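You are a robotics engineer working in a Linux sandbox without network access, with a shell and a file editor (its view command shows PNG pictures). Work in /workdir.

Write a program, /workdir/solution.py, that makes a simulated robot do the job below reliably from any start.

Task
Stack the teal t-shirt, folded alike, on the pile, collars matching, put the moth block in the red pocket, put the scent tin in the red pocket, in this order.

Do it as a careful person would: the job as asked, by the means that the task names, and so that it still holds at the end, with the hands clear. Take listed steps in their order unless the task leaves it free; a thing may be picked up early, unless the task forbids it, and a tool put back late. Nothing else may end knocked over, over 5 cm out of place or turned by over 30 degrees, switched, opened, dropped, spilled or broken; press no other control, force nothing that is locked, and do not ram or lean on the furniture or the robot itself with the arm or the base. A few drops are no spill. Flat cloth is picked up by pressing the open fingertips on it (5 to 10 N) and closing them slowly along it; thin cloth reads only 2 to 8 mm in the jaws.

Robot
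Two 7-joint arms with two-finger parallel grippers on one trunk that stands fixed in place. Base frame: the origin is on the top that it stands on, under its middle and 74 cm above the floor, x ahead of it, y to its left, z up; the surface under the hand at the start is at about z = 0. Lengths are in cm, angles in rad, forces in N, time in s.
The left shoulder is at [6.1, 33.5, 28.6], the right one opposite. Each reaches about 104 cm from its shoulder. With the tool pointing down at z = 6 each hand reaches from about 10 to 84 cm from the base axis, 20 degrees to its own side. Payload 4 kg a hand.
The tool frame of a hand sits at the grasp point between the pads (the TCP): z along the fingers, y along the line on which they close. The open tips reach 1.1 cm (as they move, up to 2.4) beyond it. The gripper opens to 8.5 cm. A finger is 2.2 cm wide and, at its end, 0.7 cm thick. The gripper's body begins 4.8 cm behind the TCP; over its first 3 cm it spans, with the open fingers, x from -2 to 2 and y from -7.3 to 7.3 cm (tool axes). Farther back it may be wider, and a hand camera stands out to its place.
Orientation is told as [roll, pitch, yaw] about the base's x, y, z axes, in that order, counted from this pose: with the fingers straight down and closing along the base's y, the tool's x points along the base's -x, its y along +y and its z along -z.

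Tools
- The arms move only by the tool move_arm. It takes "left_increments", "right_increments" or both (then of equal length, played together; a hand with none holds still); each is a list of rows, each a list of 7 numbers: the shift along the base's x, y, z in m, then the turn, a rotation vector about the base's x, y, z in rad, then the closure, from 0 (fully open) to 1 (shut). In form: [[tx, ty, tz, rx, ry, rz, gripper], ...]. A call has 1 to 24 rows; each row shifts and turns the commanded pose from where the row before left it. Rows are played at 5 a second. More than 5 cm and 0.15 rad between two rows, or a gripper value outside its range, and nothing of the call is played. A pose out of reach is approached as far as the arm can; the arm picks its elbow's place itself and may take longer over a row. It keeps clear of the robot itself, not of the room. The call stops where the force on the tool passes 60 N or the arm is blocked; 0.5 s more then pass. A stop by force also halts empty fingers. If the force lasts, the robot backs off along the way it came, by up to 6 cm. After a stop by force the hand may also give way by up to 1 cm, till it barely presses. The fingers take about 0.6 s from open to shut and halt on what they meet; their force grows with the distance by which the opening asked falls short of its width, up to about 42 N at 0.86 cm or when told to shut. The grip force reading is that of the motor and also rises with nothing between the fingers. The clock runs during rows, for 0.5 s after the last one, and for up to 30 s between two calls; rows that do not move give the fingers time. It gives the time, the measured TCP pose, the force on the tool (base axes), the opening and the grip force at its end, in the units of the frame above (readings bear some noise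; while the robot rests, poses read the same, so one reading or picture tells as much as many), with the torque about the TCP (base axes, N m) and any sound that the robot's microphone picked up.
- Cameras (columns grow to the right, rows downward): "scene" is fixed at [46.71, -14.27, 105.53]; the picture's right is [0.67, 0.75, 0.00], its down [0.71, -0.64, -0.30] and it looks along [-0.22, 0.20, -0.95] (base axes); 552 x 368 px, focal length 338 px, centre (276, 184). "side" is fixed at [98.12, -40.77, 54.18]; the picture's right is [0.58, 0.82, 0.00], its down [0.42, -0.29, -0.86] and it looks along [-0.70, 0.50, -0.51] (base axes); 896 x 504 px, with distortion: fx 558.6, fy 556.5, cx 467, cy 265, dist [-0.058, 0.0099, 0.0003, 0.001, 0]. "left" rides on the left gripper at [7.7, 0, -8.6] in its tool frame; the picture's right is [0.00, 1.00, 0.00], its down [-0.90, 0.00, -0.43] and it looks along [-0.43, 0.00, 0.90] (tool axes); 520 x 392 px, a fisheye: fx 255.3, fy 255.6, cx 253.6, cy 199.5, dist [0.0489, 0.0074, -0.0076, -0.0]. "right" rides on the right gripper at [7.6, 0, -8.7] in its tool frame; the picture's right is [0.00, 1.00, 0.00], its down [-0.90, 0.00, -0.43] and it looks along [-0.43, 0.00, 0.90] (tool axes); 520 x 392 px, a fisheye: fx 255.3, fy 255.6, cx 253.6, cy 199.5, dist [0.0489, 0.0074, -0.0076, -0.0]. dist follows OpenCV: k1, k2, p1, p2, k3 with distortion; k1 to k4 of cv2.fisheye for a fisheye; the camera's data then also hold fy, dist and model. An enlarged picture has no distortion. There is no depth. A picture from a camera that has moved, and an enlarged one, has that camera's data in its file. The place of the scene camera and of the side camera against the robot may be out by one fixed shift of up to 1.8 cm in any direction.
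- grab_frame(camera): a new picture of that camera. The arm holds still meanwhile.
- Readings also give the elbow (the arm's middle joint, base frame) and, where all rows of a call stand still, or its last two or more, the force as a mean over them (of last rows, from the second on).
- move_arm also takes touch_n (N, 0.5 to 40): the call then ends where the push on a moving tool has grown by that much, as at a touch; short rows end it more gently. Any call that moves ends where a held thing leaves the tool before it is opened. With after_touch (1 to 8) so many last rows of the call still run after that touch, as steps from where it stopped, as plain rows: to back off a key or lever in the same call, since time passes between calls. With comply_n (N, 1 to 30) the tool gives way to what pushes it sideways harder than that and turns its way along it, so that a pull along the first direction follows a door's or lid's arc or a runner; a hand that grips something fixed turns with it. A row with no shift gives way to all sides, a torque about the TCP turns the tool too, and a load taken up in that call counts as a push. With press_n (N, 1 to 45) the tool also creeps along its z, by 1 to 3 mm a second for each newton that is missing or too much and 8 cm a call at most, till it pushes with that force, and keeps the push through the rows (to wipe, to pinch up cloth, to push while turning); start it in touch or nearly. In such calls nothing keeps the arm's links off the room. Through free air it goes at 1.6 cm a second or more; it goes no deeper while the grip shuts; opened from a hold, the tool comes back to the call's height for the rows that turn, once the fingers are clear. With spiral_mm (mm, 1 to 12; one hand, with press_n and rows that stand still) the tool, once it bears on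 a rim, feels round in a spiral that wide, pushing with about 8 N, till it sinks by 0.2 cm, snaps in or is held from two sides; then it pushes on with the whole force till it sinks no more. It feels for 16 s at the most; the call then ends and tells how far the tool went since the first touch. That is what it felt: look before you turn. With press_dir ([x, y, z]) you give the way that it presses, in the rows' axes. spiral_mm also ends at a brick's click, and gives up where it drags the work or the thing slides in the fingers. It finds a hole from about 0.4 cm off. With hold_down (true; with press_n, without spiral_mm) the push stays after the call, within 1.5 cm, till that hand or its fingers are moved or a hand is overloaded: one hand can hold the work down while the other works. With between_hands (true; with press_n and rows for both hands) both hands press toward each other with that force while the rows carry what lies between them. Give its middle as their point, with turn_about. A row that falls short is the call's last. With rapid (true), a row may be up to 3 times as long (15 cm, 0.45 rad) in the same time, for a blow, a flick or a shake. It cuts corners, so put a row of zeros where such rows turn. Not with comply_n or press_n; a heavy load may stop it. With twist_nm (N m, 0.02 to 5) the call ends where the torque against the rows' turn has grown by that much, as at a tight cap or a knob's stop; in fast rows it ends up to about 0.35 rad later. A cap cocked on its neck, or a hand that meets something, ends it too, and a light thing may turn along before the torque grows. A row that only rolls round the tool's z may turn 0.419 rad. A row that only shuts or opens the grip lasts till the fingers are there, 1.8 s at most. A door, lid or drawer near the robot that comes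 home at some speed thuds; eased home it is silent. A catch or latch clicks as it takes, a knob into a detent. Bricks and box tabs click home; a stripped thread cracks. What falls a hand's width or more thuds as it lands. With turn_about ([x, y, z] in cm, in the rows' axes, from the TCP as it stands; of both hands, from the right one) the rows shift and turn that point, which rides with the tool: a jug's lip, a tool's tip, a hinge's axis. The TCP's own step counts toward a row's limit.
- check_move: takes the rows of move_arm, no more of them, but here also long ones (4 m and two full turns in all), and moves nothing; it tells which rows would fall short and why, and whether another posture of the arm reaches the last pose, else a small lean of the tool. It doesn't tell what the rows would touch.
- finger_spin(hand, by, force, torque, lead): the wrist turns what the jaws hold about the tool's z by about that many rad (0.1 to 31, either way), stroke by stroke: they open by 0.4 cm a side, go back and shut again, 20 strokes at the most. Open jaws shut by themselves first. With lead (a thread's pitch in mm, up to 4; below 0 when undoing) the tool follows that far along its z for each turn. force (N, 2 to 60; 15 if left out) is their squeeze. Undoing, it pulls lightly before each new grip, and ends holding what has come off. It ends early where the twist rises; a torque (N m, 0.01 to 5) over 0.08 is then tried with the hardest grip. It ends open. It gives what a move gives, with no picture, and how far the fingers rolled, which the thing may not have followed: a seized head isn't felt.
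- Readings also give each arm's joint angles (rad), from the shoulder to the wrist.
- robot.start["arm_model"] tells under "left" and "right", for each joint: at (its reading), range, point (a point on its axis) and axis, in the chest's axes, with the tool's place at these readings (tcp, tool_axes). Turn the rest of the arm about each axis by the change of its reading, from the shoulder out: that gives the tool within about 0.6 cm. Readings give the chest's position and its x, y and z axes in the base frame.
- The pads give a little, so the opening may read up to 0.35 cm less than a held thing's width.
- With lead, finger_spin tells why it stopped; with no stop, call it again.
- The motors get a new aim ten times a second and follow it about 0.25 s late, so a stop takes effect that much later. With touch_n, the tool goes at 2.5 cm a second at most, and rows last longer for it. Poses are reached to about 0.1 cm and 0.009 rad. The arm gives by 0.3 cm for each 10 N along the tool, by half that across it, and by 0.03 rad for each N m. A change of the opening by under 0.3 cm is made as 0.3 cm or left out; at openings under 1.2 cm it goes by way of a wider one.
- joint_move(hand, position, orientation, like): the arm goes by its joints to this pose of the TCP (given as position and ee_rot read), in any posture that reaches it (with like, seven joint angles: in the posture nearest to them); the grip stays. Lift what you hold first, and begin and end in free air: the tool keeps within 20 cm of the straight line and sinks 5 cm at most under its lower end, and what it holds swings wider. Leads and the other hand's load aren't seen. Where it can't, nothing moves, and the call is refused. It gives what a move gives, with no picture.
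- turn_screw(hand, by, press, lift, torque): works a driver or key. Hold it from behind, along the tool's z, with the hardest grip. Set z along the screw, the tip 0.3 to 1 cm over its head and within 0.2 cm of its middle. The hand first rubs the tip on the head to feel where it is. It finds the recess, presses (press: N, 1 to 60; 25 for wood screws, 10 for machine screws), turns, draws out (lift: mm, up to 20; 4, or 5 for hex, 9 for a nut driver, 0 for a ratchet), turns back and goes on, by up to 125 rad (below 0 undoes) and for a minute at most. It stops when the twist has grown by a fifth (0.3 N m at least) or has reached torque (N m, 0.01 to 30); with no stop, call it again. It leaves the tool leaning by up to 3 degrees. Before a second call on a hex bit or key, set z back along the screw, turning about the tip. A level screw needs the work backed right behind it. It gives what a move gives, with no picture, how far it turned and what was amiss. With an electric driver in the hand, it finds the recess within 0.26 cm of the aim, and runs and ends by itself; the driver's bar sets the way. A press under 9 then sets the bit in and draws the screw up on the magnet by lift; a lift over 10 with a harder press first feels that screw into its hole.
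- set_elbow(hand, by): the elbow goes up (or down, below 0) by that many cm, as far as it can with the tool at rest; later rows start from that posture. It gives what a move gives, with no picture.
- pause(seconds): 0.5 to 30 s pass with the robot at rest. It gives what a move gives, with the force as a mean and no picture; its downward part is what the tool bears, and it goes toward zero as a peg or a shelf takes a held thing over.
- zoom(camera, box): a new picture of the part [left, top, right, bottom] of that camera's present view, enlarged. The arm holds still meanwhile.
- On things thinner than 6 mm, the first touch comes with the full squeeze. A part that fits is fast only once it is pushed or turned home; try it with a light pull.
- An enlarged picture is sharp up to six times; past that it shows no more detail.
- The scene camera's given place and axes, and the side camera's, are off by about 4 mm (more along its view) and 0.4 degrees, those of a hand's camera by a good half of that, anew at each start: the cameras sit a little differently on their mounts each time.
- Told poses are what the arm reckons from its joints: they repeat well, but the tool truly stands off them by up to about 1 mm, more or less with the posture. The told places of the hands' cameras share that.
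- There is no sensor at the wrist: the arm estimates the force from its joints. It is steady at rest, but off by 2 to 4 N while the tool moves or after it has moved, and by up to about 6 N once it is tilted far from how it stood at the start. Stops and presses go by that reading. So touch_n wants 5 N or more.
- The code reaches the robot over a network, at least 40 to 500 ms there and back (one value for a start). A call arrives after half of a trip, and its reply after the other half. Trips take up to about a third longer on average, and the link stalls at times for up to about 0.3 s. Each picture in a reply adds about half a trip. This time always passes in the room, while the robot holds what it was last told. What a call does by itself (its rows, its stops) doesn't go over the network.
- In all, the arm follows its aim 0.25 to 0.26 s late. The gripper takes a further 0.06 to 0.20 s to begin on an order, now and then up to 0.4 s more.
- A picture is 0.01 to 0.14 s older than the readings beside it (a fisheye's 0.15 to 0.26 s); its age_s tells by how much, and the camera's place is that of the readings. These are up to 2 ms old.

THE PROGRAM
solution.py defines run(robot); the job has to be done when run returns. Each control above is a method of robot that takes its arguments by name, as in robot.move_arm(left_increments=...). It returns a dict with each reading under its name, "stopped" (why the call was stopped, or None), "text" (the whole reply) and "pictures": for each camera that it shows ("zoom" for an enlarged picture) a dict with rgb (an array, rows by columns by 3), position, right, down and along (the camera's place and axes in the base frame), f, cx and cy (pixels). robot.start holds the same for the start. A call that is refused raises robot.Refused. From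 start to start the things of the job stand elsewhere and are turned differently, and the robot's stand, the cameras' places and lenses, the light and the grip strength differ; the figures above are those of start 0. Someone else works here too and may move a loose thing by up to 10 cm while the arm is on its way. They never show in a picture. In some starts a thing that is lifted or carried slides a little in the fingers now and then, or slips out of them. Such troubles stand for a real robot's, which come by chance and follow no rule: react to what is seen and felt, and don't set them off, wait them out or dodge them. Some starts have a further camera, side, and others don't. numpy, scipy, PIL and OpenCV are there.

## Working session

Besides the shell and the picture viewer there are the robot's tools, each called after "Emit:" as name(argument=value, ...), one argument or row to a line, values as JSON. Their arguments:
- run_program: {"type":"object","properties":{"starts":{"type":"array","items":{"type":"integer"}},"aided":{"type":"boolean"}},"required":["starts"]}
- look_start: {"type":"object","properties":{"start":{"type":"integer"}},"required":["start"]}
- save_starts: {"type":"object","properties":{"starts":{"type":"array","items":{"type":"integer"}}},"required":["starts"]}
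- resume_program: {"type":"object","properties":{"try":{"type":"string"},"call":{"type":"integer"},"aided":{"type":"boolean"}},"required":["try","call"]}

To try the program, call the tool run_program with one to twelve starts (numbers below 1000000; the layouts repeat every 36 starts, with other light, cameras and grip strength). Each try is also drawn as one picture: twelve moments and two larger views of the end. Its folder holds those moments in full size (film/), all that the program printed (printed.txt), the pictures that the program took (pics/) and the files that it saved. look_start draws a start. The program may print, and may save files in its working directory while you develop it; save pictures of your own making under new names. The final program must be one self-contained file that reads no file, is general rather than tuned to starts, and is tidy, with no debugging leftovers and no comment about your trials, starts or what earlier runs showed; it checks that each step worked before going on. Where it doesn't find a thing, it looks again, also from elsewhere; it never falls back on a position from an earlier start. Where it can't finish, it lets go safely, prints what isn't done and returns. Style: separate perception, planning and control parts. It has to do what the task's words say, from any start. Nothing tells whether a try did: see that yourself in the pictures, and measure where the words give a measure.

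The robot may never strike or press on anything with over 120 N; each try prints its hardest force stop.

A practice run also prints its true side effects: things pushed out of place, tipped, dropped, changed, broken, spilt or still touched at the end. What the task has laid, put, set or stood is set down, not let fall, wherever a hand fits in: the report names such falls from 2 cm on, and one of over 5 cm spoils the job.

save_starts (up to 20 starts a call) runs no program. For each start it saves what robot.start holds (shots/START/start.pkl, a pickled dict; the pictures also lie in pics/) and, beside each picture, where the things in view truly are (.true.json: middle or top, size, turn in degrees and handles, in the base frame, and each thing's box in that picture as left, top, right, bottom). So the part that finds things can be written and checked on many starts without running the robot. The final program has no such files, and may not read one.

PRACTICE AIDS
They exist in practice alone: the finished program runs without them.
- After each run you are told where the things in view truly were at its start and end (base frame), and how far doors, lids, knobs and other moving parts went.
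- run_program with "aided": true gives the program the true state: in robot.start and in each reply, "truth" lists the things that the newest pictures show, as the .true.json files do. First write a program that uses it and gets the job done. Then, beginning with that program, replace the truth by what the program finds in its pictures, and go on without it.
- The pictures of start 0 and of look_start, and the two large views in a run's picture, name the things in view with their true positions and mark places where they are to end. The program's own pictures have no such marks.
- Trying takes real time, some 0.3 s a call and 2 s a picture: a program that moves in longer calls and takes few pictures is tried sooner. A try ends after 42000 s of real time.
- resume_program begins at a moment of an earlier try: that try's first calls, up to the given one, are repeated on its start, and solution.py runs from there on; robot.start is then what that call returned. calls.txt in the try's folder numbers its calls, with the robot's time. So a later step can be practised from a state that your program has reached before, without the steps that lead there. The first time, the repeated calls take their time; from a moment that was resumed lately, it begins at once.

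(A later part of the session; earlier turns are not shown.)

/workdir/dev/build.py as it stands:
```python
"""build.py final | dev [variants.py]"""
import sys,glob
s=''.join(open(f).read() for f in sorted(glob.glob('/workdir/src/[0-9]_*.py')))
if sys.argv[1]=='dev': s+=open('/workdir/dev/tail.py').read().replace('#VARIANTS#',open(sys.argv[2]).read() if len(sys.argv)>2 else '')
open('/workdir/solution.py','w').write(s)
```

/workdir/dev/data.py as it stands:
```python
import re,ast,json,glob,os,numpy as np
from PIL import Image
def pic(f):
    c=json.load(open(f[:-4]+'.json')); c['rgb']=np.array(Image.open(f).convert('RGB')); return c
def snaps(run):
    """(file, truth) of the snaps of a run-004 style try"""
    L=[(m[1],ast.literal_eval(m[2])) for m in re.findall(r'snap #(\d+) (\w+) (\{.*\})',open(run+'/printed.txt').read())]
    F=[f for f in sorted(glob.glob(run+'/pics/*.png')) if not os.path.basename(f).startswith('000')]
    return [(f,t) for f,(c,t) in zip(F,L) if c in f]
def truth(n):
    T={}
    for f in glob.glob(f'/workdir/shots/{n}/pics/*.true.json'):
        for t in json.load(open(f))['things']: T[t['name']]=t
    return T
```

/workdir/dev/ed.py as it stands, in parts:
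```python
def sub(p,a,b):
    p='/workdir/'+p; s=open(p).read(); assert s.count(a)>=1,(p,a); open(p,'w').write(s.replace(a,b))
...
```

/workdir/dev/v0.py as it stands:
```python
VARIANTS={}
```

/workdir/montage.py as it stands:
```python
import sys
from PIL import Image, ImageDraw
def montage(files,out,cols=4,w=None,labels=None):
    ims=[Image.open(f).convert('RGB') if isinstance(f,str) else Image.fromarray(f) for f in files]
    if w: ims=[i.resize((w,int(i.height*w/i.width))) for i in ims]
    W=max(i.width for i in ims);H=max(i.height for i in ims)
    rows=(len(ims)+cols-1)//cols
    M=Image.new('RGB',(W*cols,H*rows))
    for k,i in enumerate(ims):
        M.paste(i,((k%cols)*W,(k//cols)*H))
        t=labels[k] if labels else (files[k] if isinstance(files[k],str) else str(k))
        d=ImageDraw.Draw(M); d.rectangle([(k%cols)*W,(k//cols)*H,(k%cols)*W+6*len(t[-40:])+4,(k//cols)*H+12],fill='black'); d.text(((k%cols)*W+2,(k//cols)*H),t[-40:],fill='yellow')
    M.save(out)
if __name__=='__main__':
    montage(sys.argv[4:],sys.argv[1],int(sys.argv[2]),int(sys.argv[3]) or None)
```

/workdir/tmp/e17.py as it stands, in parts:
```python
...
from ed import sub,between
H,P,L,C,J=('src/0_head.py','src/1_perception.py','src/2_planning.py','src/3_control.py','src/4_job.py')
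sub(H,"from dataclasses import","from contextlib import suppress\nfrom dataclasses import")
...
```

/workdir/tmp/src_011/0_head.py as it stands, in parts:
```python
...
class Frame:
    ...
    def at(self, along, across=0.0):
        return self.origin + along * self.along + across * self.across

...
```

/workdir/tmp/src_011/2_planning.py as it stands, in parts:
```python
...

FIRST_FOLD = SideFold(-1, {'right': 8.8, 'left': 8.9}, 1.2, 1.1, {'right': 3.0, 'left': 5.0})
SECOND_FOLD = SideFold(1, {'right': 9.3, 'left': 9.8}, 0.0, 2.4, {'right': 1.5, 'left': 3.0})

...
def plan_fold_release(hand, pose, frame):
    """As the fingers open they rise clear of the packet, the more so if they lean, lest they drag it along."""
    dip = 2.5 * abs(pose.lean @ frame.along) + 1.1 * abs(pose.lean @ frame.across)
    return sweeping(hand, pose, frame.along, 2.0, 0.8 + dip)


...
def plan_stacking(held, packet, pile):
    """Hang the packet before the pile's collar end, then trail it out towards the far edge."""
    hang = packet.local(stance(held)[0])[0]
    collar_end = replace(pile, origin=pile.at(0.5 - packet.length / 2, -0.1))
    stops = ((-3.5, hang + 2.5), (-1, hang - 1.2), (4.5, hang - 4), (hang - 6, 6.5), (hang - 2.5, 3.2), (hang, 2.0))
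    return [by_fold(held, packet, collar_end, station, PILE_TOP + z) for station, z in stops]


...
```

View /workdir/tmp/m1.png

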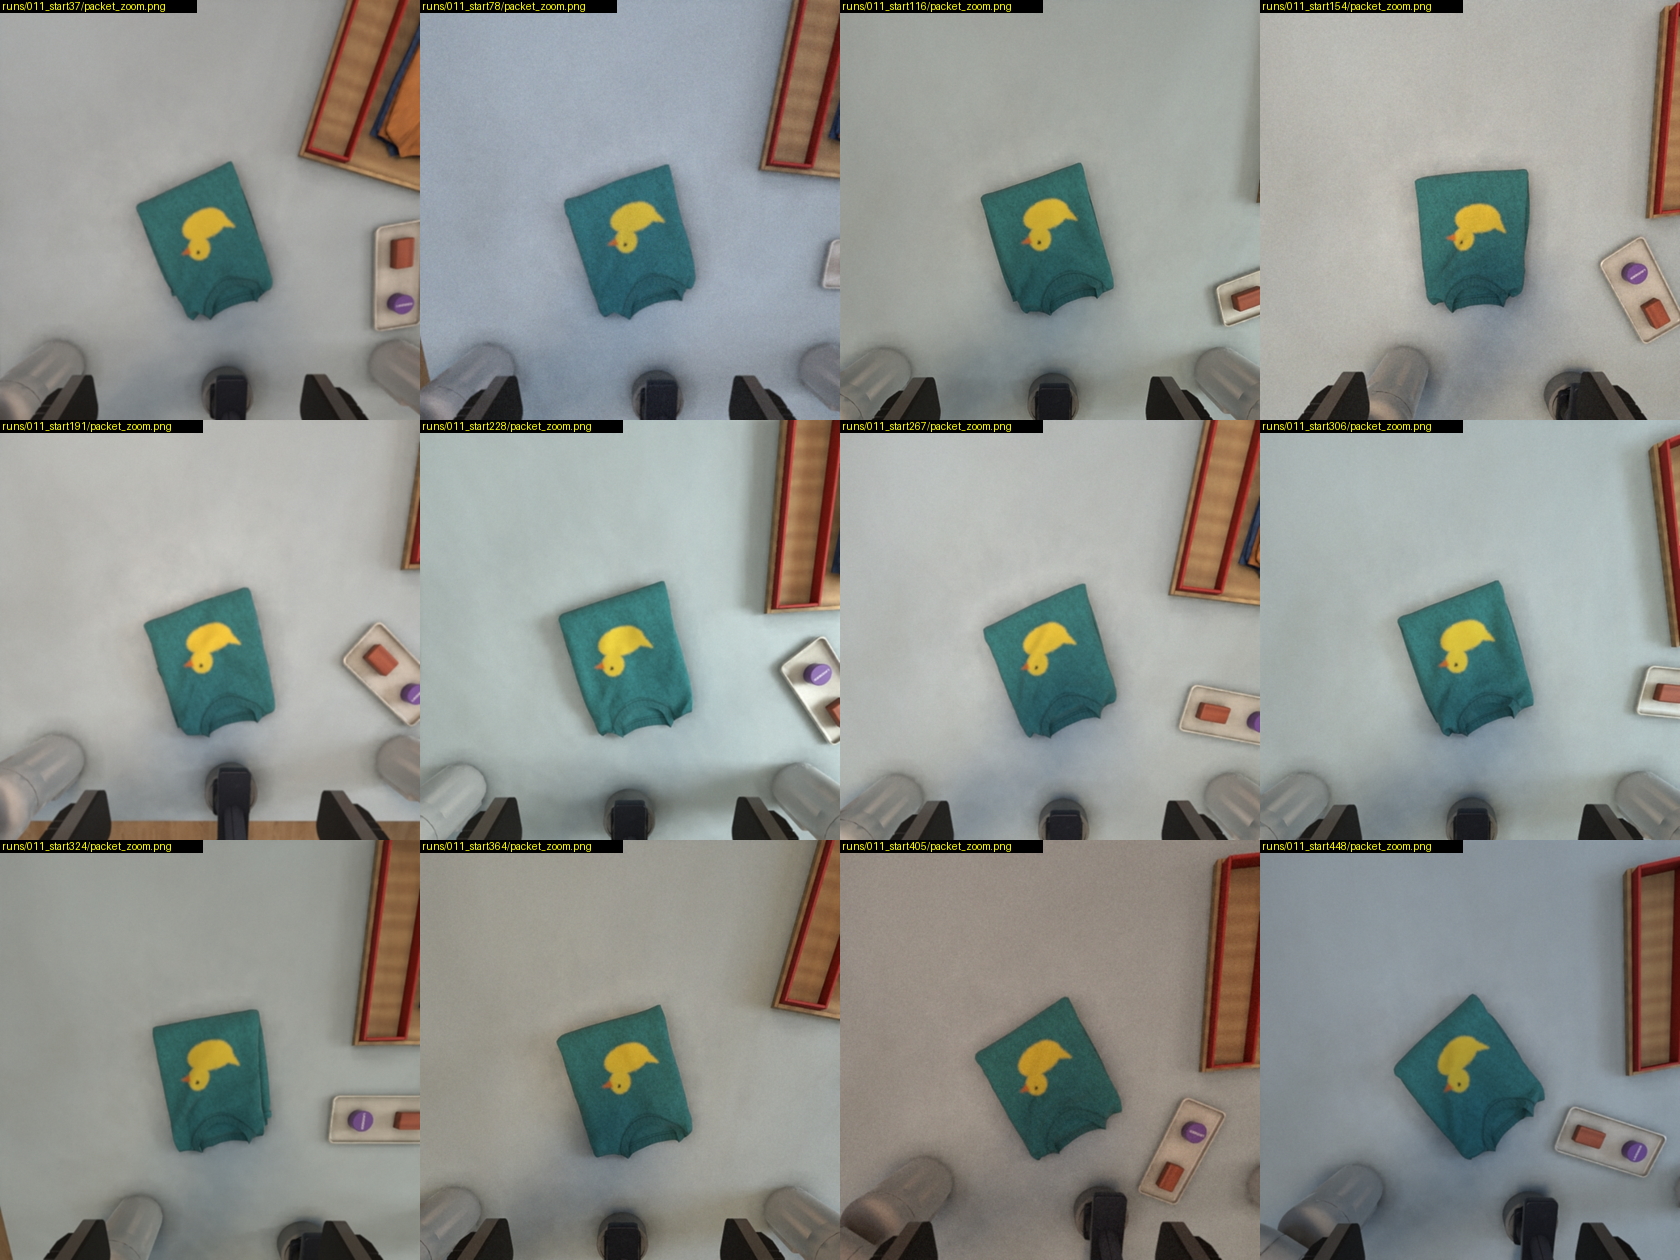

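```bash
cd /workdir; cat dev/edges.py; for r in 008 009 010; do echo == $r; python3 dev/true.py $r | grep patt | cut -c1-175; done; python3 dev/edges.py 009; python3 dev/edges.py 008; cat dev/v10.py dev/v9.py 2>/dev/null; ls dev
```

```text
import sys,re,glob,numpy as np,cv2,os
sys.path[:0]=['/workdir/dev']; os.makedirs('/workdir/tmp/dry_start0',exist_ok=True); os.chdir('/workdir/tmp/dry_start0'); sys.path.insert(0,'/workdir')
import solution as S
class V:
    def __init__(s,f): s.m=cv2.imread(f)[...,::-1].astype(np.float32)/205
    def map(s,z): return s.m
    mask=S.View.mask; hidden=S.View.hidden
np.set_printoptions(linewidth=200,suppress=True,precision=1,floatmode='fixed')
if __name__=='__main__':
  for d in sorted(glob.glob(f'/workdir/runs/{sys.argv[1]}_start*'),key=lambda d:int(d.split('start')[-1])):
    try:
        yaw=float(re.search(r'SITE \[.*\] ([\d.]+)',open(d+'/log.txt').read())[1])
        o=[S.find_shirt(V(f'{d}/shirt{k}.png'),.3) for k in (3,4,5)]; f=S.find_hem(o[0],yaw,21)
        def e(o,c): E=S.side_edges(o,f,1,42); return np.interp([3,12,22,30,35,38.5],E[:,0],E[:,c])
        def tips(o):
            l=f.local(o); return np.array([l[m][l[m,0].argmax()] for m in (l[:,1]>0,l[:,1]<0)])
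        print(f"{d.split('start')[-1]:>2} len {f.length:.1f} R1",e(o[1],2),'R2',e(o[2],2),'L2',e(o[2],1),'tips',tips(o[0])[:,1],tips(o[2])[:,1])
    except Exception as x: print(d,x)
== 008
== 009
== 010
  0 patt [[-10.3, -7.9], [-10.3, 9.7], [10.7, -8.6], [11.3, 8.8]] W 17.6 17.4 neck [-10.8, 1.0] lowz 5.2 | pile err [-0.1, 0.5] -0.02 22.9 18.9 tab 22.6x17.5 0.37 0.3 0.67 0.5
  2 patt [[-7.3, -12.5], [-9.3, 9.5], [11.9, -8.5], [12.3, 9.9]] W 22.0 18.5 neck [-10.4, -1.2] lowz 4.4 | pile err [0.4, 0.6] -0.0 22.9 18.9 tab 22.8x18.9 0.28 0.24 0.72 0.64
  3 patt [[-9.0, -9.5], [-9.8, 10.6], [10.9, -7.6], [11.6, 8.4]] W 20.1 16.0 neck [-10.7, 1.1] lowz 5.3 | pile err [-0.3, 0.6] 0.0 22.9 18.9 tab 22.2x18.0 0.36 0.32 0.68 0.79
  4 patt [[-9.4, -9.8], [-10.5, 8.4], [11.2, -8.6], [10.8, 8.5]] W 18.1 17.1 neck [-10.6, -0.2] lowz 5.3 | pile err [0.1, -0.4] -0.0 22.9 18.9 tab 21.9x16.8 0.35 0.29 0.7 0.77
  5 patt [[-9.5, -10.4], [-9.7, 7.3], [10.4, -9.6], [11.5, 6.4]] W 17.7 16.0 neck [-10.5, -1.8] lowz 5.2 | pile err [-0.2, -0.7] -0.02 22.9 18.9 tab 21.8x17.2 0.39 0.33 0.72 0
  7 patt [[-10.6, -10.2], [-9.3, 9.9], [9.7, -9.4], [10.6, 9.9]] W 20.1 19.4 neck [-10.5, 0.3] lowz 5.3 | pile err [-0.1, 0.2] -0.01 22.9 18.9 tab 22.0x19.2 0.29 0.26 0.8 0.45
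  9 patt [[-10.3, -8.7], [-6.8, 11.6], [10.7, -8.5], [11.8, 7.8]] W 20.3 16.3 neck [-9.1, 2.2] lowz 5.2 | pile err [0.2, 0.3] -0.01 22.9 18.9 tab 21.1x17.9 0.32 0.22 0.65 0.65
 13 patt [[-8.9, -9.3], [-9.7, 9.1], [10.7, -8.1], [10.3, 7.6]] W 18.4 15.7 neck [-10.5, -0.2] lowz 5.1 | pile err [0.1, 0.3] -0.01 22.9 18.9 tab 21.3x16.9 0.33 0.18 0.41 0.67
 14 patt [[-9.0, -9.2], [-9.7, 8.9], [10.3, -8.5], [11.2, 8.7]] W 18.2 17.2 neck [-10.3, 0.1] lowz 5.2 | pile err [0.0, 0.0] -0.0 22.9 18.9 tab 21.5x17.0 0.31 0.28 0.65 0.71
 16 patt [[-9.2, -10.2], [-11.0, 8.3], [10.7, -8.0], [9.3, 8.5]] W 18.5 16.5 neck [-10.4, -2.4] lowz 4.9 | pile err [-0.1, 0.1] -0.01 22.9 18.9 tab 19.6x17.1 0.56 0.68
 16 patt [[-7.7, -8.9], [-10.8, 10.5], [11.2, -8.4], [11.0, 9.0]] W 19.3 17.4 neck [6.1, 3.4] lowz 3.5 | pile err [-0.1, 0.1] -0.02 22.9 18.9 tab 22.8x17.0 0.56 0.68 0.72 0.76
 17 patt [[-9.9, -9.7], [-8.7, 8.6], [10.9, -8.0], [10.8, 7.4]] W 18.2 15.4 neck [-9.7, -2.3] lowz 4.9 | pile err [-0.1, 0.2] -0.01 22.9 18.9 tab 21.0x16.6 0.24 0.24 0.72 0.72
 19 patt [[-9.6, -8.4], [-9.3, 8.8], [10.9, -8.7], [11.5, 7.5]] W 17.2 16.2 neck [-10.1, 0.3] lowz 5.1 | pile err [0.3, -0.2] -0.02 22.9 18.9 tab 21.9x16.7 0.73 0.73
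 2 len 42.3 R1 [-8.2 -8.6 -8.4 -8.3 -8.6 -8.7] R2 [-8.1 -8.5 -8.3 -8.3 -8.6 -8.7] L2 [8.5 8.9 8.8 8.7 8.8 8.5] tips [ 5.3 -4.9] [ 5.0 -5.0]
 3 len 43.5 R1 [-9.1 -9.3 -9.2 -9.1 -9.4 -9.5] R2 [-8.9 -9.2 -9.0 -9.0 -9.2 -9.4] L2 [9.1 9.1 8.8 8.7 8.7 8.6] tips [ 4.8 -5.4] [ 4.9 -5.4]
 4 len 43.1 R1 [ -8.2  -8.6  -8.7  -8.8  -9.4 -10.3] R2 [ -8.2  -8.5  -8.6  -8.7  -9.4 -10.2] L2 [8.9 9.1 9.0 8.8 9.0 9.0] tips [ 4.9 -4.9] [ 4.8 -5.1]
/workdir/runs/009_start6 'NoneType' object has no attribute 'length'
/workdir/runs/009_start8 'NoneType' object has no attribute 'length'
/workdir/runs/009_start12 'NoneType' object has no attribute 'length'
13 len 42.3 R1 [-7.4 -8.0 -8.0 -8.0 -8.0 -8.2] R2 [-7.3 -7.9 -8.0 -8.0 -8.0 -8.2] L2 [9.7 9.8 9.4 9.4 9.4 9.0] tips [ 5.3 -4.2] [ 5.3 -4.4]
14 len 42.6 R1 [-7.8 -8.3 -8.1 -8.2 -8.6 -8.7] R2 [-7.8 -8.2 -8.1 -8.2 -8.6 -8.8] L2 [7.9 8.9 9.0 8.9 9.0 8.6] tips [ 5.5 -3.8] [ 5.6 -4.0]
/workdir/runs/009_start15 'NoneType' object has no attribute 'length'
16 len 41.9 R1 [-7.1 -7.8 -8.0 -8.5 -9.0 -9.3] R2 [-7.0 -7.6 -7.8 -8.4 -8.9 -9.2] L2 [9.0 8.9 8.8 8.7 8.7 8.5] tips [ 4.8 -5.1] [ 4.7 -5.0]
18 len 42.4 R1 [-8.2 -8.6 -8.6 -8.5 -9.0 -9.0] R2 [-8.2 -8.5 -8.5 -8.4 -8.8 -8.9] L2 [8.4 8.6 8.8 8.6 8.7 8.5] tips [ 5.4 -4.2] [ 5.4 -4.3]
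19 len 43.2 R1 [-8.2 -8.5 -8.1 -8.1 -8.1 -8.2] R2 [-8.1 -8.4 -8.2 -8.1 -8.2 -8.3] L2 [8.8 9.0 9.0 8.8 8.9 8.8] tips [ 4.7 -5.4] [ 4.7 -5.1]
 0 len 42.4 R1 [-8.6 -8.8 -8.8 -8.7 -8.8 -8.8] R2 [-8.4 -8.6 -8.8 -8.7 -8.8 -8.8] L2 [9.1 9.1 8.7 8.2 8.3 7.9] tips [ 5.7 -4.4] [ 5.7 -4.3]
 1 len 42.1 R1 [-8.8 -9.0 -8.8 -8.5 -8.7 -8.8] R2 [-8.5 -8.9 -8.6 -8.5 -8.6 -8.7] L2 [8.3 8.7 8.6 8.5 8.6 8.4] tips [ 5.2 -4.3] [ 5.2 -4.3]
 3 len 43.3 R1 [ -9.3  -9.8  -9.7  -9.9 -10.3 -10.6] R2 [ -9.1  -9.5  -9.4  -9.8 -10.2 -10.4] L2 [7.8 8.1 8.3 8.1 7.9 7.3] tips [ 5.1 -4.7] [ 5.1 -5.1]
 5 len 42.1 R1 [-7.2 -7.7 -7.9 -8.1 -8.5 -8.5] R2 [-7.2 -7.7 -7.9 -8.0 -8.3 -8.5] L2 [8.7 9.0 9.0 8.9 9.0 8.9] tips [ 5.3 -4.5] [ 5.3 -4.9]
 7 len 42.5 R1 [-8.5 -8.6 -8.4 -8.4 -8.6 -8.6] R2 [-8.5 -8.6 -8.4 -8.3 -8.6 -8.6] L2 [7.6 8.0 8.1 8.2 8.1 8.1] tips [ 6.0 -4.2] [ 6.0 -4.3]
 9 len 42.7 R1 [-9.1 -9.1 -8.8 -8.6 -8.7 -8.9] R2 [-9.1 -9.0 -8.8 -8.5 -8.6 -8.9] L2 [7.5 7.9 8.2 8.1 8.3 8.1] tips [ 5.0 -4.8] [ 5.1 -5.0]
10 len 42.5 R1 [-8.1 -8.2 -8.0 -8.1 -8.4 -8.4] R2 [-7.9 -7.8 -7.6 -7.9 -8.2 -8.2] L2 [6.3 7.0 7.8 7.5 7.7 7.6] tips [ 5.4 -4.8] [ 5.2 -4.8]
11 len 42.2 R1 [-8.1 -8.3 -8.3 -8.3 -8.3 -8.4] R2 [-7.8 -8.3 -8.3 -8.2 -8.3 -8.2] L2 [7.9 8.3 8.1 8.0 8.1 8.1] tips [ 5.3 -4.7] [ 4.9 -4.6]
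13 len 42.4 R1 [-8.9 -9.0 -8.9 -8.9 -9.0 -9.1] R2 [-8.4 -8.6 -8.6 -8.7 -8.8 -8.9] L2 [8.0 8.3 8.2 8.2 8.3 8.3] tips [ 5.4 -4.7] [ 5.5 -4.5]
16 len 42.1 R1 [-8.1 -8.5 -8.7 -8.8 -9.1 -9.1] R2 [-7.8 -8.4 -8.7 -8.8 -9.0 -9.0] L2 [8.7 8.7 8.7 8.4 8.5 8.0] tips [ 4.9 -4.7] [ 4.9 -5.1]
17 len 42.6 R1 [-7.8 -8.1 -8.1 -8.0 -9.1 -9.9] R2 [-7.6 -7.9 -8.1 -8.0 -9.3 -9.9] L2 [8.1 8.7 8.9 8.7 8.8 8.7] tips [ 5.7 -4.3] [ 5.7 -4.9]
18 len 42.4 R1 [-8.7 -8.8 -8.4 -8.4 -8.4 -8.4] R2 [-8.5 -8.6 -8.3 -8.2 -8.3 -8.3] L2 [7.8 7.9 7.9 7.8 7.9 7.9] tips [ 5.4 -4.7] [ 5.3 -4.9]
_A = dict(redo=True, cap=11500)
_V0 = dict(); _V1 = dict(hemward=(0, 0), fold_lift=1.3)
_V2 = dict(sleeve=(8.4, 9.3), hemward=(1.0, 1.0), hem=(9.1, 9.6), fold_sweep=1.0)
_V3 = dict(sleeve=(9.2, 10.0), hemward=(2.5, 2.0), fold_spread=0.6)
VARIANTS = {3: {**_A, **_V0}, 14: {**_A, **_V0}, 0: {**_A, **_V0},
            4: {**_A, **_V1}, 13: {**_A, **_V1}, 9: {**_A, **_V1},
            19: {**_A, **_V2}, 16: {**_A, **_V2}, 5: {**_A, **_V2},
            2: {**_A, **_V3}, 17: {**_A, **_V3}, 7: {**_A, **_V3}}
VARIANTS = {
 2: dict(tilt=0.2),
 3: dict(),
 4: dict(end=3.0, sweep=4.5),
 13: dict(shoulder_sweep=1.5),
 14: dict(fold_inset=1.3),
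 16: dict(),
 18: dict(least=2.0),
 19: dict(end=3.0, sweep=4.5, fold_inset=2.4, tilt=0.2),
 8: dict(drop=('hoisted', 'left'), until_flat=True, cap=6000),
 6: dict(drop=('hoisted', 'right'), until_flat=True, cap=6000),
 12: dict(drop=('hem up', 'right'), until_flat=True, cap=6000),
 15: dict(drop=('hem up', 'left'), until_flat=True, cap=6000),
}
build.py
cam.py
data.py
dry3.py
e2.py
e3.py
ed.py
edges.py
folds.py
grips.py
hems.py
hemset.py
kin.py
laid.py
lib.py
mock.py
mock2.py
mock3.py
mockall.sh
pinchview.py
prof.py
rep.py
runpics.py
seq.py
sheet.py
steps.py
strips.py
t_items.py
t_per.py
t_pocket.py
tail.py
true.py
v0.py
v10.py
v11.py
v5.py
v6.py
v7.py
v8.py
v9.pyTraceback (most recent call last):
  File "/workdir/dev/true.py", line 16, in <module>
    *(['| pile err',loc([float(m[1]),float(m[2])]).round(1).tolist(),round(float(m[3])-y,2),round(float(m[4]),1),round(float(m[5]),1),'tab',tab,*w] if 'patted' in l else []))
                               ~^^^
TypeError: 'NoneType' object is not subscriptable
Traceback (most recent call last):
  File "/workdir/dev/true.py", line 16, in <module>
    *(['| pile err',loc([float(m[1]),float(m[2])]).round(1).tolist(),round(float(m[3])-y,2),round(float(m[4]),1),round(float(m[5]),1),'tab',tab,*w] if 'patted' in l else []))
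                               ~^^^
TypeError: 'NoneType' object is not subscriptable
```

```bash
cd /workdir; for r in 009 010; do python3 dev/laid.py $r | grep -v hang | cut -c1-105; done; python3 montage.py tmp/m1.png 2 800 runs/011_start324/laid_side.png runs/011_start324/stacked_zoom.png runs/011_start191/laid_side.png runs/011_start191/stacked_zoom.png; grep -h -A1 "HOOK laid" runs/011_*/log.txt | grep -o "'top_z': [0-9.]*" | head -40 | tr '\n' ' '
```

```text
  2 laid [[-9.6, -9.3], [-9.6, 9.5], [9.4, -9.1], [8.7, 9.5]] neck [-10.3, 0.5] 4.9 hem [[-6.1, -2.1], [-
  2 stac [[-9.0, -9.4], [-9.0, 10.1], [10.9, -8.8], [11.2, 9.3]] neck [-9.8, 1.0] 4.9 hem [[-6.2, -2.0], 
  3 laid [[-9.1, -9.3], [-8.8, 11.3], [9.0, -8.8], [9.2, 10.0]] neck [-9.9, 1.5] 4.9 hem [[-7.1, -3.0], [
  3 stac [[-8.7, -8.1], [-7.5, 12.3], [11.1, -8.0], [12.3, 9.7]] neck [-8.9, 2.7] 4.9 hem [[-6.6, -2.4], 
  4 laid [[-7.5, -12.1], [-8.9, 10.4], [10.9, -8.2], [7.5, 8.8]] neck [-10.7, -1.4] 4.9 hem [[-6.9, -3.3]
  4 stac [[-7.6, -11.2], [-6.7, 11.7], [12.1, -8.6], [11.1, 8.2]] neck [-9.7, -0.1] 4.9 hem [[-6.3, -3.1]
 13 laid [[-9.6, -9.5], [-8.6, 11.2], [9.1, -9.7], [10.4, 8.7]] neck [-9.9, 0.8] 4.9 hem [[-7.2, -1.7], [
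 13 stac [[-9.7, -9.4], [-8.4, 11.1], [9.9, -9.6], [11.8, 7.9]] neck [-9.7, 0.8] 4.9 hem [[-7.3, -1.7], [
 14 laid [[-8.7, -11.1], [-8.6, 10.5], [8.3, -9.8], [8.6, 8.9]] neck [-10.3, 0.1] 5.4 hem [[-8.9, -3.3], 
 14 stac [[-8.7, -11.1], [-8.6, 10.5], [9.8, -9.6], [10.8, 8.2]] neck [-10.4, 0.1] 5.2 hem [[-9.0, -3.3],
 16 laid [[-9.4, -10.7], [-9.3, 10.3], [8.0, -9.5], [8.6, 8.5]] neck [-10.7, 0.3] 5.9 hem [[-9.7, -1.9], 
 16 stac [[-9.3, -10.7], [-9.3, 10.3], [9.8, -9.2], [9.9, 8.3]] neck [-10.7, 0.3] 5.9 hem [[-9.8, -2.0], 
 18 laid [[-8.9, -10.5], [-9.7, 9.4], [9.0, -9.0], [9.4, 8.3]] neck [-9.9, -0.1] 4.9 hem [[-6.3, -2.9], [
 18 stac [[-8.6, -10.4], [-9.1, 9.7], [11.3, -8.6], [11.7, 7.9]] neck [-9.4, 0.2] 4.9 hem [[-6.4, -3.0], 
 19 laid [[-9.6, -10.3], [-9.3, 9.6], [9.8, -9.8], [9.7, 8.6]] neck [-10.3, -0.8] 4.9 hem [[-5.8, -3.8], 
 19 stac [[-9.2, -9.8], [-7.7, 11.0], [11.7, -9.7], [12.2, 8.4]] neck [-9.3, 0.7] 4.9 hem [[-5.8, -3.8], 
  0 laid [[-10.2, -7.2], [-9.9, 9.9], [9.0, -8.8], [9.6, 9.2]] neck [-10.4, 1.4] 4.9 hem [[-8.3, -1.9], [
  0 stac [[-10.3, -7.3], [-10.1, 9.9], [10.5, -8.5], [10.7, 8.8]] neck [-10.4, 1.3] 4.9 hem [[-8.3, -1.9]
  2 laid [[-7.5, -12.4], [-9.2, 9.4], [9.8, -9.9], [9.4, 10.2]] neck [-10.5, -1.0] 5.0 hem [[-7.9, -10.1]
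  2 stac [[-7.4, -12.5], [-9.2, 9.3], [10.5, -9.7], [11.8, 10.0]] neck [-10.3, -1.2] 5.0 hem [[-7.8, -10.
  3 laid [[-9.2, -9.5], [-9.9, 10.5], [8.6, -8.0], [9.7, 9.2]] neck [-10.5, 1.2] 4.9 hem [[-8.1, -2.3], [
  3 stac [[-8.9, -9.4], [-9.8, 10.5], [10.4, -7.8], [10.8, 9.1]] neck [-10.3, 1.2] 4.9 hem [[-7.9, -2.3],
  3 laid [[-8.0, -10.0], [-9.2, 10.6], [9.1, -8.4], [9.6, 8.9]] neck [-10.4, 1.3] 4.9 hem [[-7.3, -0.2], 
  3 stac [[-8.1, -10.0], [-9.2, 10.6], [10.6, -8.2], [11.5, 8.6]] neck [-10.3, 1.3] 4.9 hem [[-7.3, -0.2]
  4 laid [[-8.8, -9.8], [-10.0, 8.2], [9.1, -8.8], [7.8, 8.7]] neck [-9.7, -0.1] 4.9 hem [[-4.9, -2.9], [
  4 stac [[-9.0, -9.8], [-10.2, 8.1], [11.1, -8.6], [10.2, 8.4]] neck [-9.7, -0.1] 4.9 hem [[-5.1, -3.0],
  5 laid [[-9.5, -10.1], [-9.4, 7.6], [8.8, -9.5], [9.1, 7.1]] neck [-10.1, -1.4] 5.1 hem [[-8.6, -2.9], 
  5 stac [[-9.6, -10.1], [-9.5, 7.5], [10.8, -8.8], [11.2, 6.5]] neck [-10.2, -1.4] 5.1 hem [[-8.7, -2.9]
  7 laid [[-10.8, -9.7], [-9.3, 9.9], [9.1, -9.5], [8.2, 10.4]] neck [-10.3, 0.4] 4.9 hem [[-11.3, -9.0],
  7 stac [[-10.7, -10.0], [-9.3, 9.8], [9.2, -9.5], [10.3, 9.9]] neck [-10.4, 0.2] 4.9 hem [[-11.1, -9.1]
  9 laid [[-10.3, -8.6], [-7.3, 11.1], [8.8, -8.7], [9.3, 8.3]] neck [-9.3, 1.9] 6.3 hem [[-10.2, -2.3], 
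  9 stac [[-10.3, -8.7], [-7.3, 11.2], [10.6, -8.6], [11.4, 7.9]] neck [-9.2, 1.9] 6.3 hem [[-10.2, -2.3]
 13 laid [[-9.1, -9.4], [-9.4, 8.9], [9.1, -8.6], [8.8, 8.4]] neck [-10.2, -0.3] 4.9 hem [[-9.3, -2.7], [
 13 stac [[-8.9, -9.3], [-9.4, 9.0], [10.3, -8.2], [10.2, 7.4]] neck [-10.1, -0.2] 4.9 hem [[-9.1, -2.6],
 14 laid [[-9.5, -8.8], [-9.6, 8.8], [8.7, -9.1], [9.2, 9.1]] neck [-10.0, 0.3] 4.9 hem [[-8.5, -1.6], [-
 14 stac [[-9.3, -8.8], [-9.5, 9.0], [10.4, -8.4], [11.1, 8.8]] neck [-9.9, 0.3] 4.9 hem [[-8.3, -1.5], [
 16 laid [[-10.8, -9.0], [-11.1, 8.2], [8.7, -8.3], [7.9, 9.0]] neck [-10.2, -2.3] 5.3 hem [[-10.8, -5.2]
 16 stac [[-10.6, -9.0], [-11.0, 8.2], [10.4, -7.9], [9.2, 8.5]] neck [-10.2, -2.4] 5.3 hem [[-10.7, -5.4
 16 laid [[-7.8, -8.6], [-11.7, 9.8], [9.5, -8.7], [10.2, 9.3]] neck [6.4, 3.4] 7.3 hem [[2.3, 3.6], [-7.
 16 stac [[-7.8, -8.6], [-11.6, 9.8], [10.9, -8.4], [11.0, 8.9]] neck [6.3, 3.4] 7.6 hem [[2.2, 3.6], [-7
 17 laid [[-10.2, -9.2], [-8.8, 8.4], [8.3, -8.3], [8.1, 9.0]] neck [-9.7, -2.2] 6.1 hem [[-10.9, -3.6], 
 17 stac [[-10.0, -9.3], [-8.7, 8.6], [10.5, -7.8], [10.6, 7.6]] neck [-9.6, -2.2] 6.1 hem [[-10.7, -3.7]
 19 laid [[-9.5, -8.2], [-9.3, 8.2], [9.1, -9.2], [9.4, 8.2]] neck [-9.6, 0.5] 4.9 hem [[-7.8, -3.3], [-6
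 19 stac [[-9.5, -8.2], [-9.4, 8.2], [10.8, -8.7], [11.3, 7.5]] neck [-9.6, 0.5] 4.9 hem [[-7.8, -3.3], [
'top_z': 8.7 'top_z': 9.6 'top_z': 9.2 'top_z': 9.6 'top_z': 9.5 'top_z': 9.1 'top_z': 9.1 'top_z': 9.0 'top_z': 8.9 'top_z': 8.7 'top_z': 9.1 'top_z': 8.6 
```

View /workdir/tmp/m1.png

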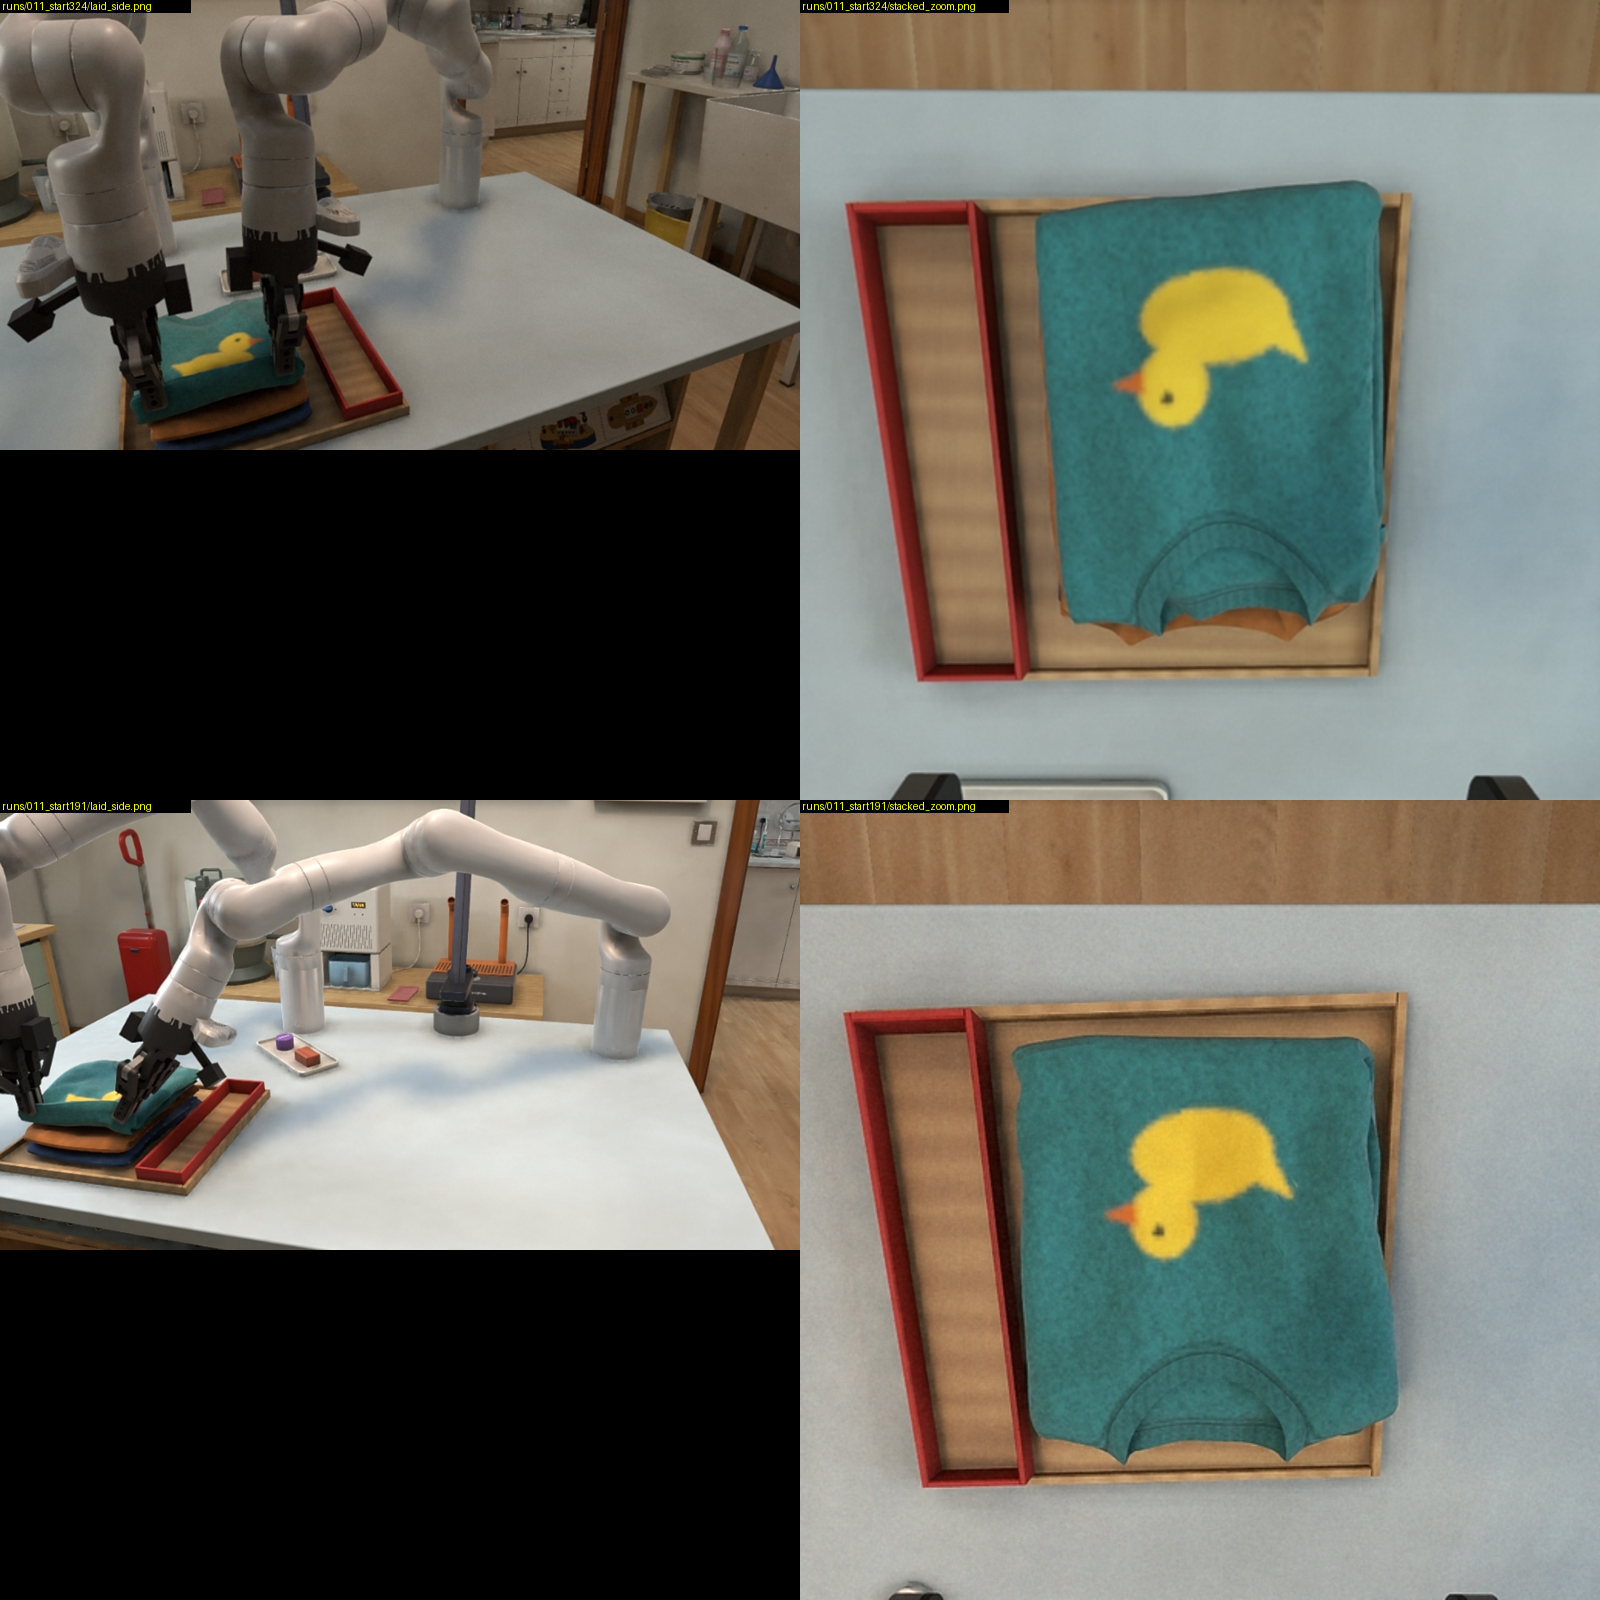

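```bash
cd /workdir; python3 - <<'E'
import sys; sys.path.insert(0,'dev')
from ed import *
sub('src/2_planning.py',"{'right': 8.8, 'left': 8.9}","{'right': 9.0, 'left': 8.9}")
sub('src/2_planning.py',"{'right': 9.3, 'left': 9.8}","{'right': 9.5, 'left': 9.45}")
sub('src/2_planning.py',"2.0, 0.8 + dip","2.0, 1.2 + dip")
sub('src/2_planning.py',"pile.at(0.5 - packet.length / 2, -0.1)","pile.at(0.3 - packet.length / 2)")
E
cat > dev/v12.py <<'E'
_C = dict(cap=12000, may_redo=True)
VARIANTS = {None: _C, **{n: dict(_C, redo=True) for n in (471, 518, 540, 589, 631, 655)},
  686: dict(_C, drop=('hoisted', 'left')), 725: dict(_C, drop=('hoisted', 'right')),
  773: dict(_C, drop=('hem up', 'left')), 800: dict(_C, drop=('hem up', 'right')),
  834: dict(_C, drop=('hanging', 'left')), 873: dict(_C, drop=('hanging', 'right'))}
E
python3 -c "print([n%36 for n in (471, 518, 540, 589, 631, 655,686,725,773,800,834,873)])"
python3 dev/build.py dev dev/v0.py; bash dev/mockall.sh 0 3 9 14 16 18 2>&1 | cut -c1-170; for n in 0 3 4 13 14; do python3 dev/mock3.py $n 2>&1 | cut -c1-260; done
```

```text
[3, 14, 0, 13, 19, 7, 2, 5, 17, 8, 6, 9]
0 Done. |  [26. 18.] 0.1 far 71 left 62 clock 113
     ('pat_down', 'right j7') 2.86
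3 Done. |  [24.  0.] 0.3 far 71 left 47 clock 114
9 Done. |  [19.  6.] 0.5 far 61 left 55 clock 113
     ('double', 'left j4') 2.51 [20. 14. 11.]
     ('double', 'left j7') -2.85
     ('see_shirt', 'left j7') -2.86
     ('transfer', 'left j7') -2.96
14 Done. |  [16.  5.] 0.2 far 61 left 55 clock 111
     ('double', 'left j4') 2.51 [19. 13. 10.]
     ('pat_down', 'right j7') 2.92
16 Done. |  [21.  7.] 0.7 far 61 left 57 clock 115
     ('double', 'left j4') 2.51 [22. 17. 12.]
     ('double', 'left j7') -2.94
     ('see_shirt', 'left j7') -2.86
     ('transfer', 'left j7') -2.97
18 Done. |  [24. -1.] 0.3 far 71 left 48 clock 117
     ('transfer', 'left j7') -2.87
010:0:7 0.22 shake_out{right: [41.0, 17.0], left: [44.0, 40.0]}
010:0:8 0.44 shake_out{right: [48.0, 12.0], left: [39.0, 53.0]}
010:0:9 0.35 shake_out{right: [36.0, 7.0], left: [40.0, 52.0]}
010:0:10 0.56 shake_out{right: [57.0, 12.0], left: [26.0, 35.0]}
010:0:11 0.75 shake_out{right: [62.0, 36.0], left: [24.0, 27.0]} shake/left j7 2.91 shake/right j7 -2.87
010:0:12 0.93 shake_out{right: [61.0, -1.0], left: [56.0, 39.0]} see_s/left j7 2.89
010:0:13 0.79 shake_out{right: [63.0, 25.0], left: [31.0, 29.0]} shake/right j7 -2.87 shake/left j7 2.89
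010:0:14 0.76 shake_out{right: [63.0, 25.0], left: [31.0, 29.0]} see_s/left j7 2.89 shake/right j7 -2.87 shake/left j7 2.89
010:0:17 0.73 shake_out{right: [63.0, 25.0], left: [31.0, 30.0]} see_s/left j7 2.89 shake/arms 1.5 ('cam', 'wrist') L[52.  6. 44.] R[40. -5. 44.] shake/right j7 -2.87 shake/left j7 2.89
010:0:18 0.74 shake_out{right: [63.0, 25.0], left: [31.0, 29.0]} see_s/left j7 2.89 shake/right j7 -2.87 shake/left j7 2.89
010:0:20 0.89 shake_out{right: [58.0, 4.0], left: [55.0, 38.0]} see_s/left j7 2.89
010:0:21 0.64 shake_out{right: [61.0, 15.0], left: [24.0, 31.0]} shake/right j7 -2.87 shake/left j7 2.89
010:0:22 0.46 shake_out{right: [32.0, 11.0], left: [41.0, 51.0]} see_s/left j7 2.89
010:3:7 0.28 shake_out{right: [41.0, 7.0], left: [42.0, 34.0]}
010:3:8 0.39 shake_out{right: [42.0, 1.0], left: [38.0, 41.0]}
010:3:9 0.36 shake_out{right: [43.0, -4.0], left: [40.0, 39.0]}
010:3:10 0.45 shake_out{right: [53.0, 7.0], left: [26.0, 31.0]}
010:3:11 0.77 shake_out{right: [25.0, 14.0], left: [57.0, 31.0]}
010:3:12 0.8 shake_out{right: [28.0, -14.0], left: [21.0, 14.0]}
010:3:13 0.68 shake_out{right: [45.0, -8.0], left: [22.0, 14.0]} shake/left j7 2.89
010:3:14 0.93 shake_out{right: [61.0, -8.0], left: [48.0, 29.0]} see_s/left j7 2.89
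010:3:15 0.9 lay_flat{left: [28.0, -12.0], right: [56.0, -12.0]}
010:3:16 0.94 lay_flat{left: [21.0, 13.0], right: [29.0, -13.0]}
010:3:17 0.71 shake_out{right: [27.0, -8.0], left: [53.0, 26.0]}
010:3:18 0.5 shake_out{right: [27.0, -7.0], left: [62.0, 16.0]}
010:3:19 0.29 shake_out{right: [26.0, -10.0], left: [37.0, 10.0]}
010:4:7 0.23 shake_out{right: [42.0, 10.0], left: [41.0, 34.0]}
010:4:8 0.29 shake_out{right: [45.0, -0.0], left: [39.0, 35.0]}
010:4:9 0.35 shake_out{right: [39.0, -2.0], left: [41.0, 35.0]}
010:4:10 0.48 shake_out{right: [30.0, 10.0], left: [68.0, 28.0]}
010:4:11 0.35 shake_out{right: [52.0, 11.0], left: [26.0, 31.0]}
010:4:12 0.58 shake_out{right: [29.0, -14.0], left: [44.0, 21.0]}
010:4:13 0.59 lay_flat{left: [21.0, 11.0], right: [28.0, -13.0]}
010:4:14 0.83 shake_out{right: [25.0, 3.0], left: [66.0, 4.0]}
010:4:16 0.81 shake_out{right: [58.0, -6.0], left: [43.0, 26.0]}
010:13:7 0.31 shake_out{right: [42.0, 10.0], left: [40.0, 34.0]}
010:13:8 0.31 shake_out{right: [44.0, 8.0], left: [39.0, 47.0]}
010:13:9 0.41 shake_out{right: [45.0, 6.0], left: [37.0, 48.0]}
010:13:10 0.32 shake_out{right: [38.0, 4.0], left: [42.0, 47.0]}
010:13:11 0.38 shake_out{right: [44.0, 7.0], left: [67.0, 30.0]}
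010:13:12 0.42 shake_out{right: [26.0, 10.0], left: [61.0, 37.0]}
010:13:13 0.3 shake_out{right: [41.0, 11.0], left: [66.0, 29.0]}
010:13:14 0.37 shake_out{right: [44.0, 5.0], left: [41.0, 45.0]}
010:13:15 0.46 shake_out{right: [40.0, 6.0], left: [41.0, 46.0]}
010:14:7 0.24 shake_out{right: [33.0, 10.0], left: [33.0, 34.0]} shake/right j7 -2.87
010:14:8 0.4 shake_out{right: [37.0, 4.0], left: [30.0, 47.0]} shake/right j7 -2.87
010:14:9 0.38 shake_out{right: [33.0, 2.0], left: [30.0, 46.0]} shake/right j7 -2.87
010:14:10 0.45 shake_out{right: [42.0, 7.0], left: [17.0, 31.0]} shake/right j7 -2.87
010:14:11 0.82 lay_flat{left: [56.0, 7.0], right: [30.0, -3.0]}
010:14:12 0.78 shake_out{right: [42.0, -11.0], left: [15.0, 21.0]} shake/right j7 -2.87 shake/left j7 2.89
010:14:13 0.69 lay_flat{left: [21.0, 2.0], right: [48.0, 2.0]} see_s/left j7 2.89
010:14:14 0.92 shake_out{right: [52.0, -6.0], left: [49.0, 28.0]} shake/right j7 -2.87
010:14:15 0.76 shake_out{right: [46.0, -10.0], left: [26.0, 27.0]} shake/right j7 -2.87
010:14:16 0.44 shake_out{right: [41.0, 7.0], left: [31.0, 46.0]} shake/right j7 -2.87
010:14:17 0.34 shake_out{right: [27.0, 3.0], left: [31.0, 46.0]} shake/right j7 -2.87
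010:14:18 0.6 shake_out{right: [47.0, 0.0], left: [17.0, 30.0]} shake/right j7 -2.87
```

```bash
cd /workdir; cp -r src tmp/src_012; python3 dev/build.py dev dev/v12.py; python3 -c "import ast;ast.parse(open('solution.py').read())"; grep -n "^VARIANTS" -A4 solution.py
```

```text
1420:VARIANTS = {}
1421-_C = dict(cap=12000, may_redo=True)
1422:VARIANTS = {None: _C, **{n: dict(_C, redo=True) for n in (471, 518, 540, 589, 631, 655)},
1423-  686: dict(_C, drop=('hoisted', 'left')), 725: dict(_C, drop=('hoisted', 'right')),
1424-  773: dict(_C, drop=('hem up', 'left')), 800: dict(_C, drop=('hem up', 'right')),
1425-  834: dict(_C, drop=('hanging', 'left')), 873: dict(_C, drop=('hanging', 'right'))}
1426-
```

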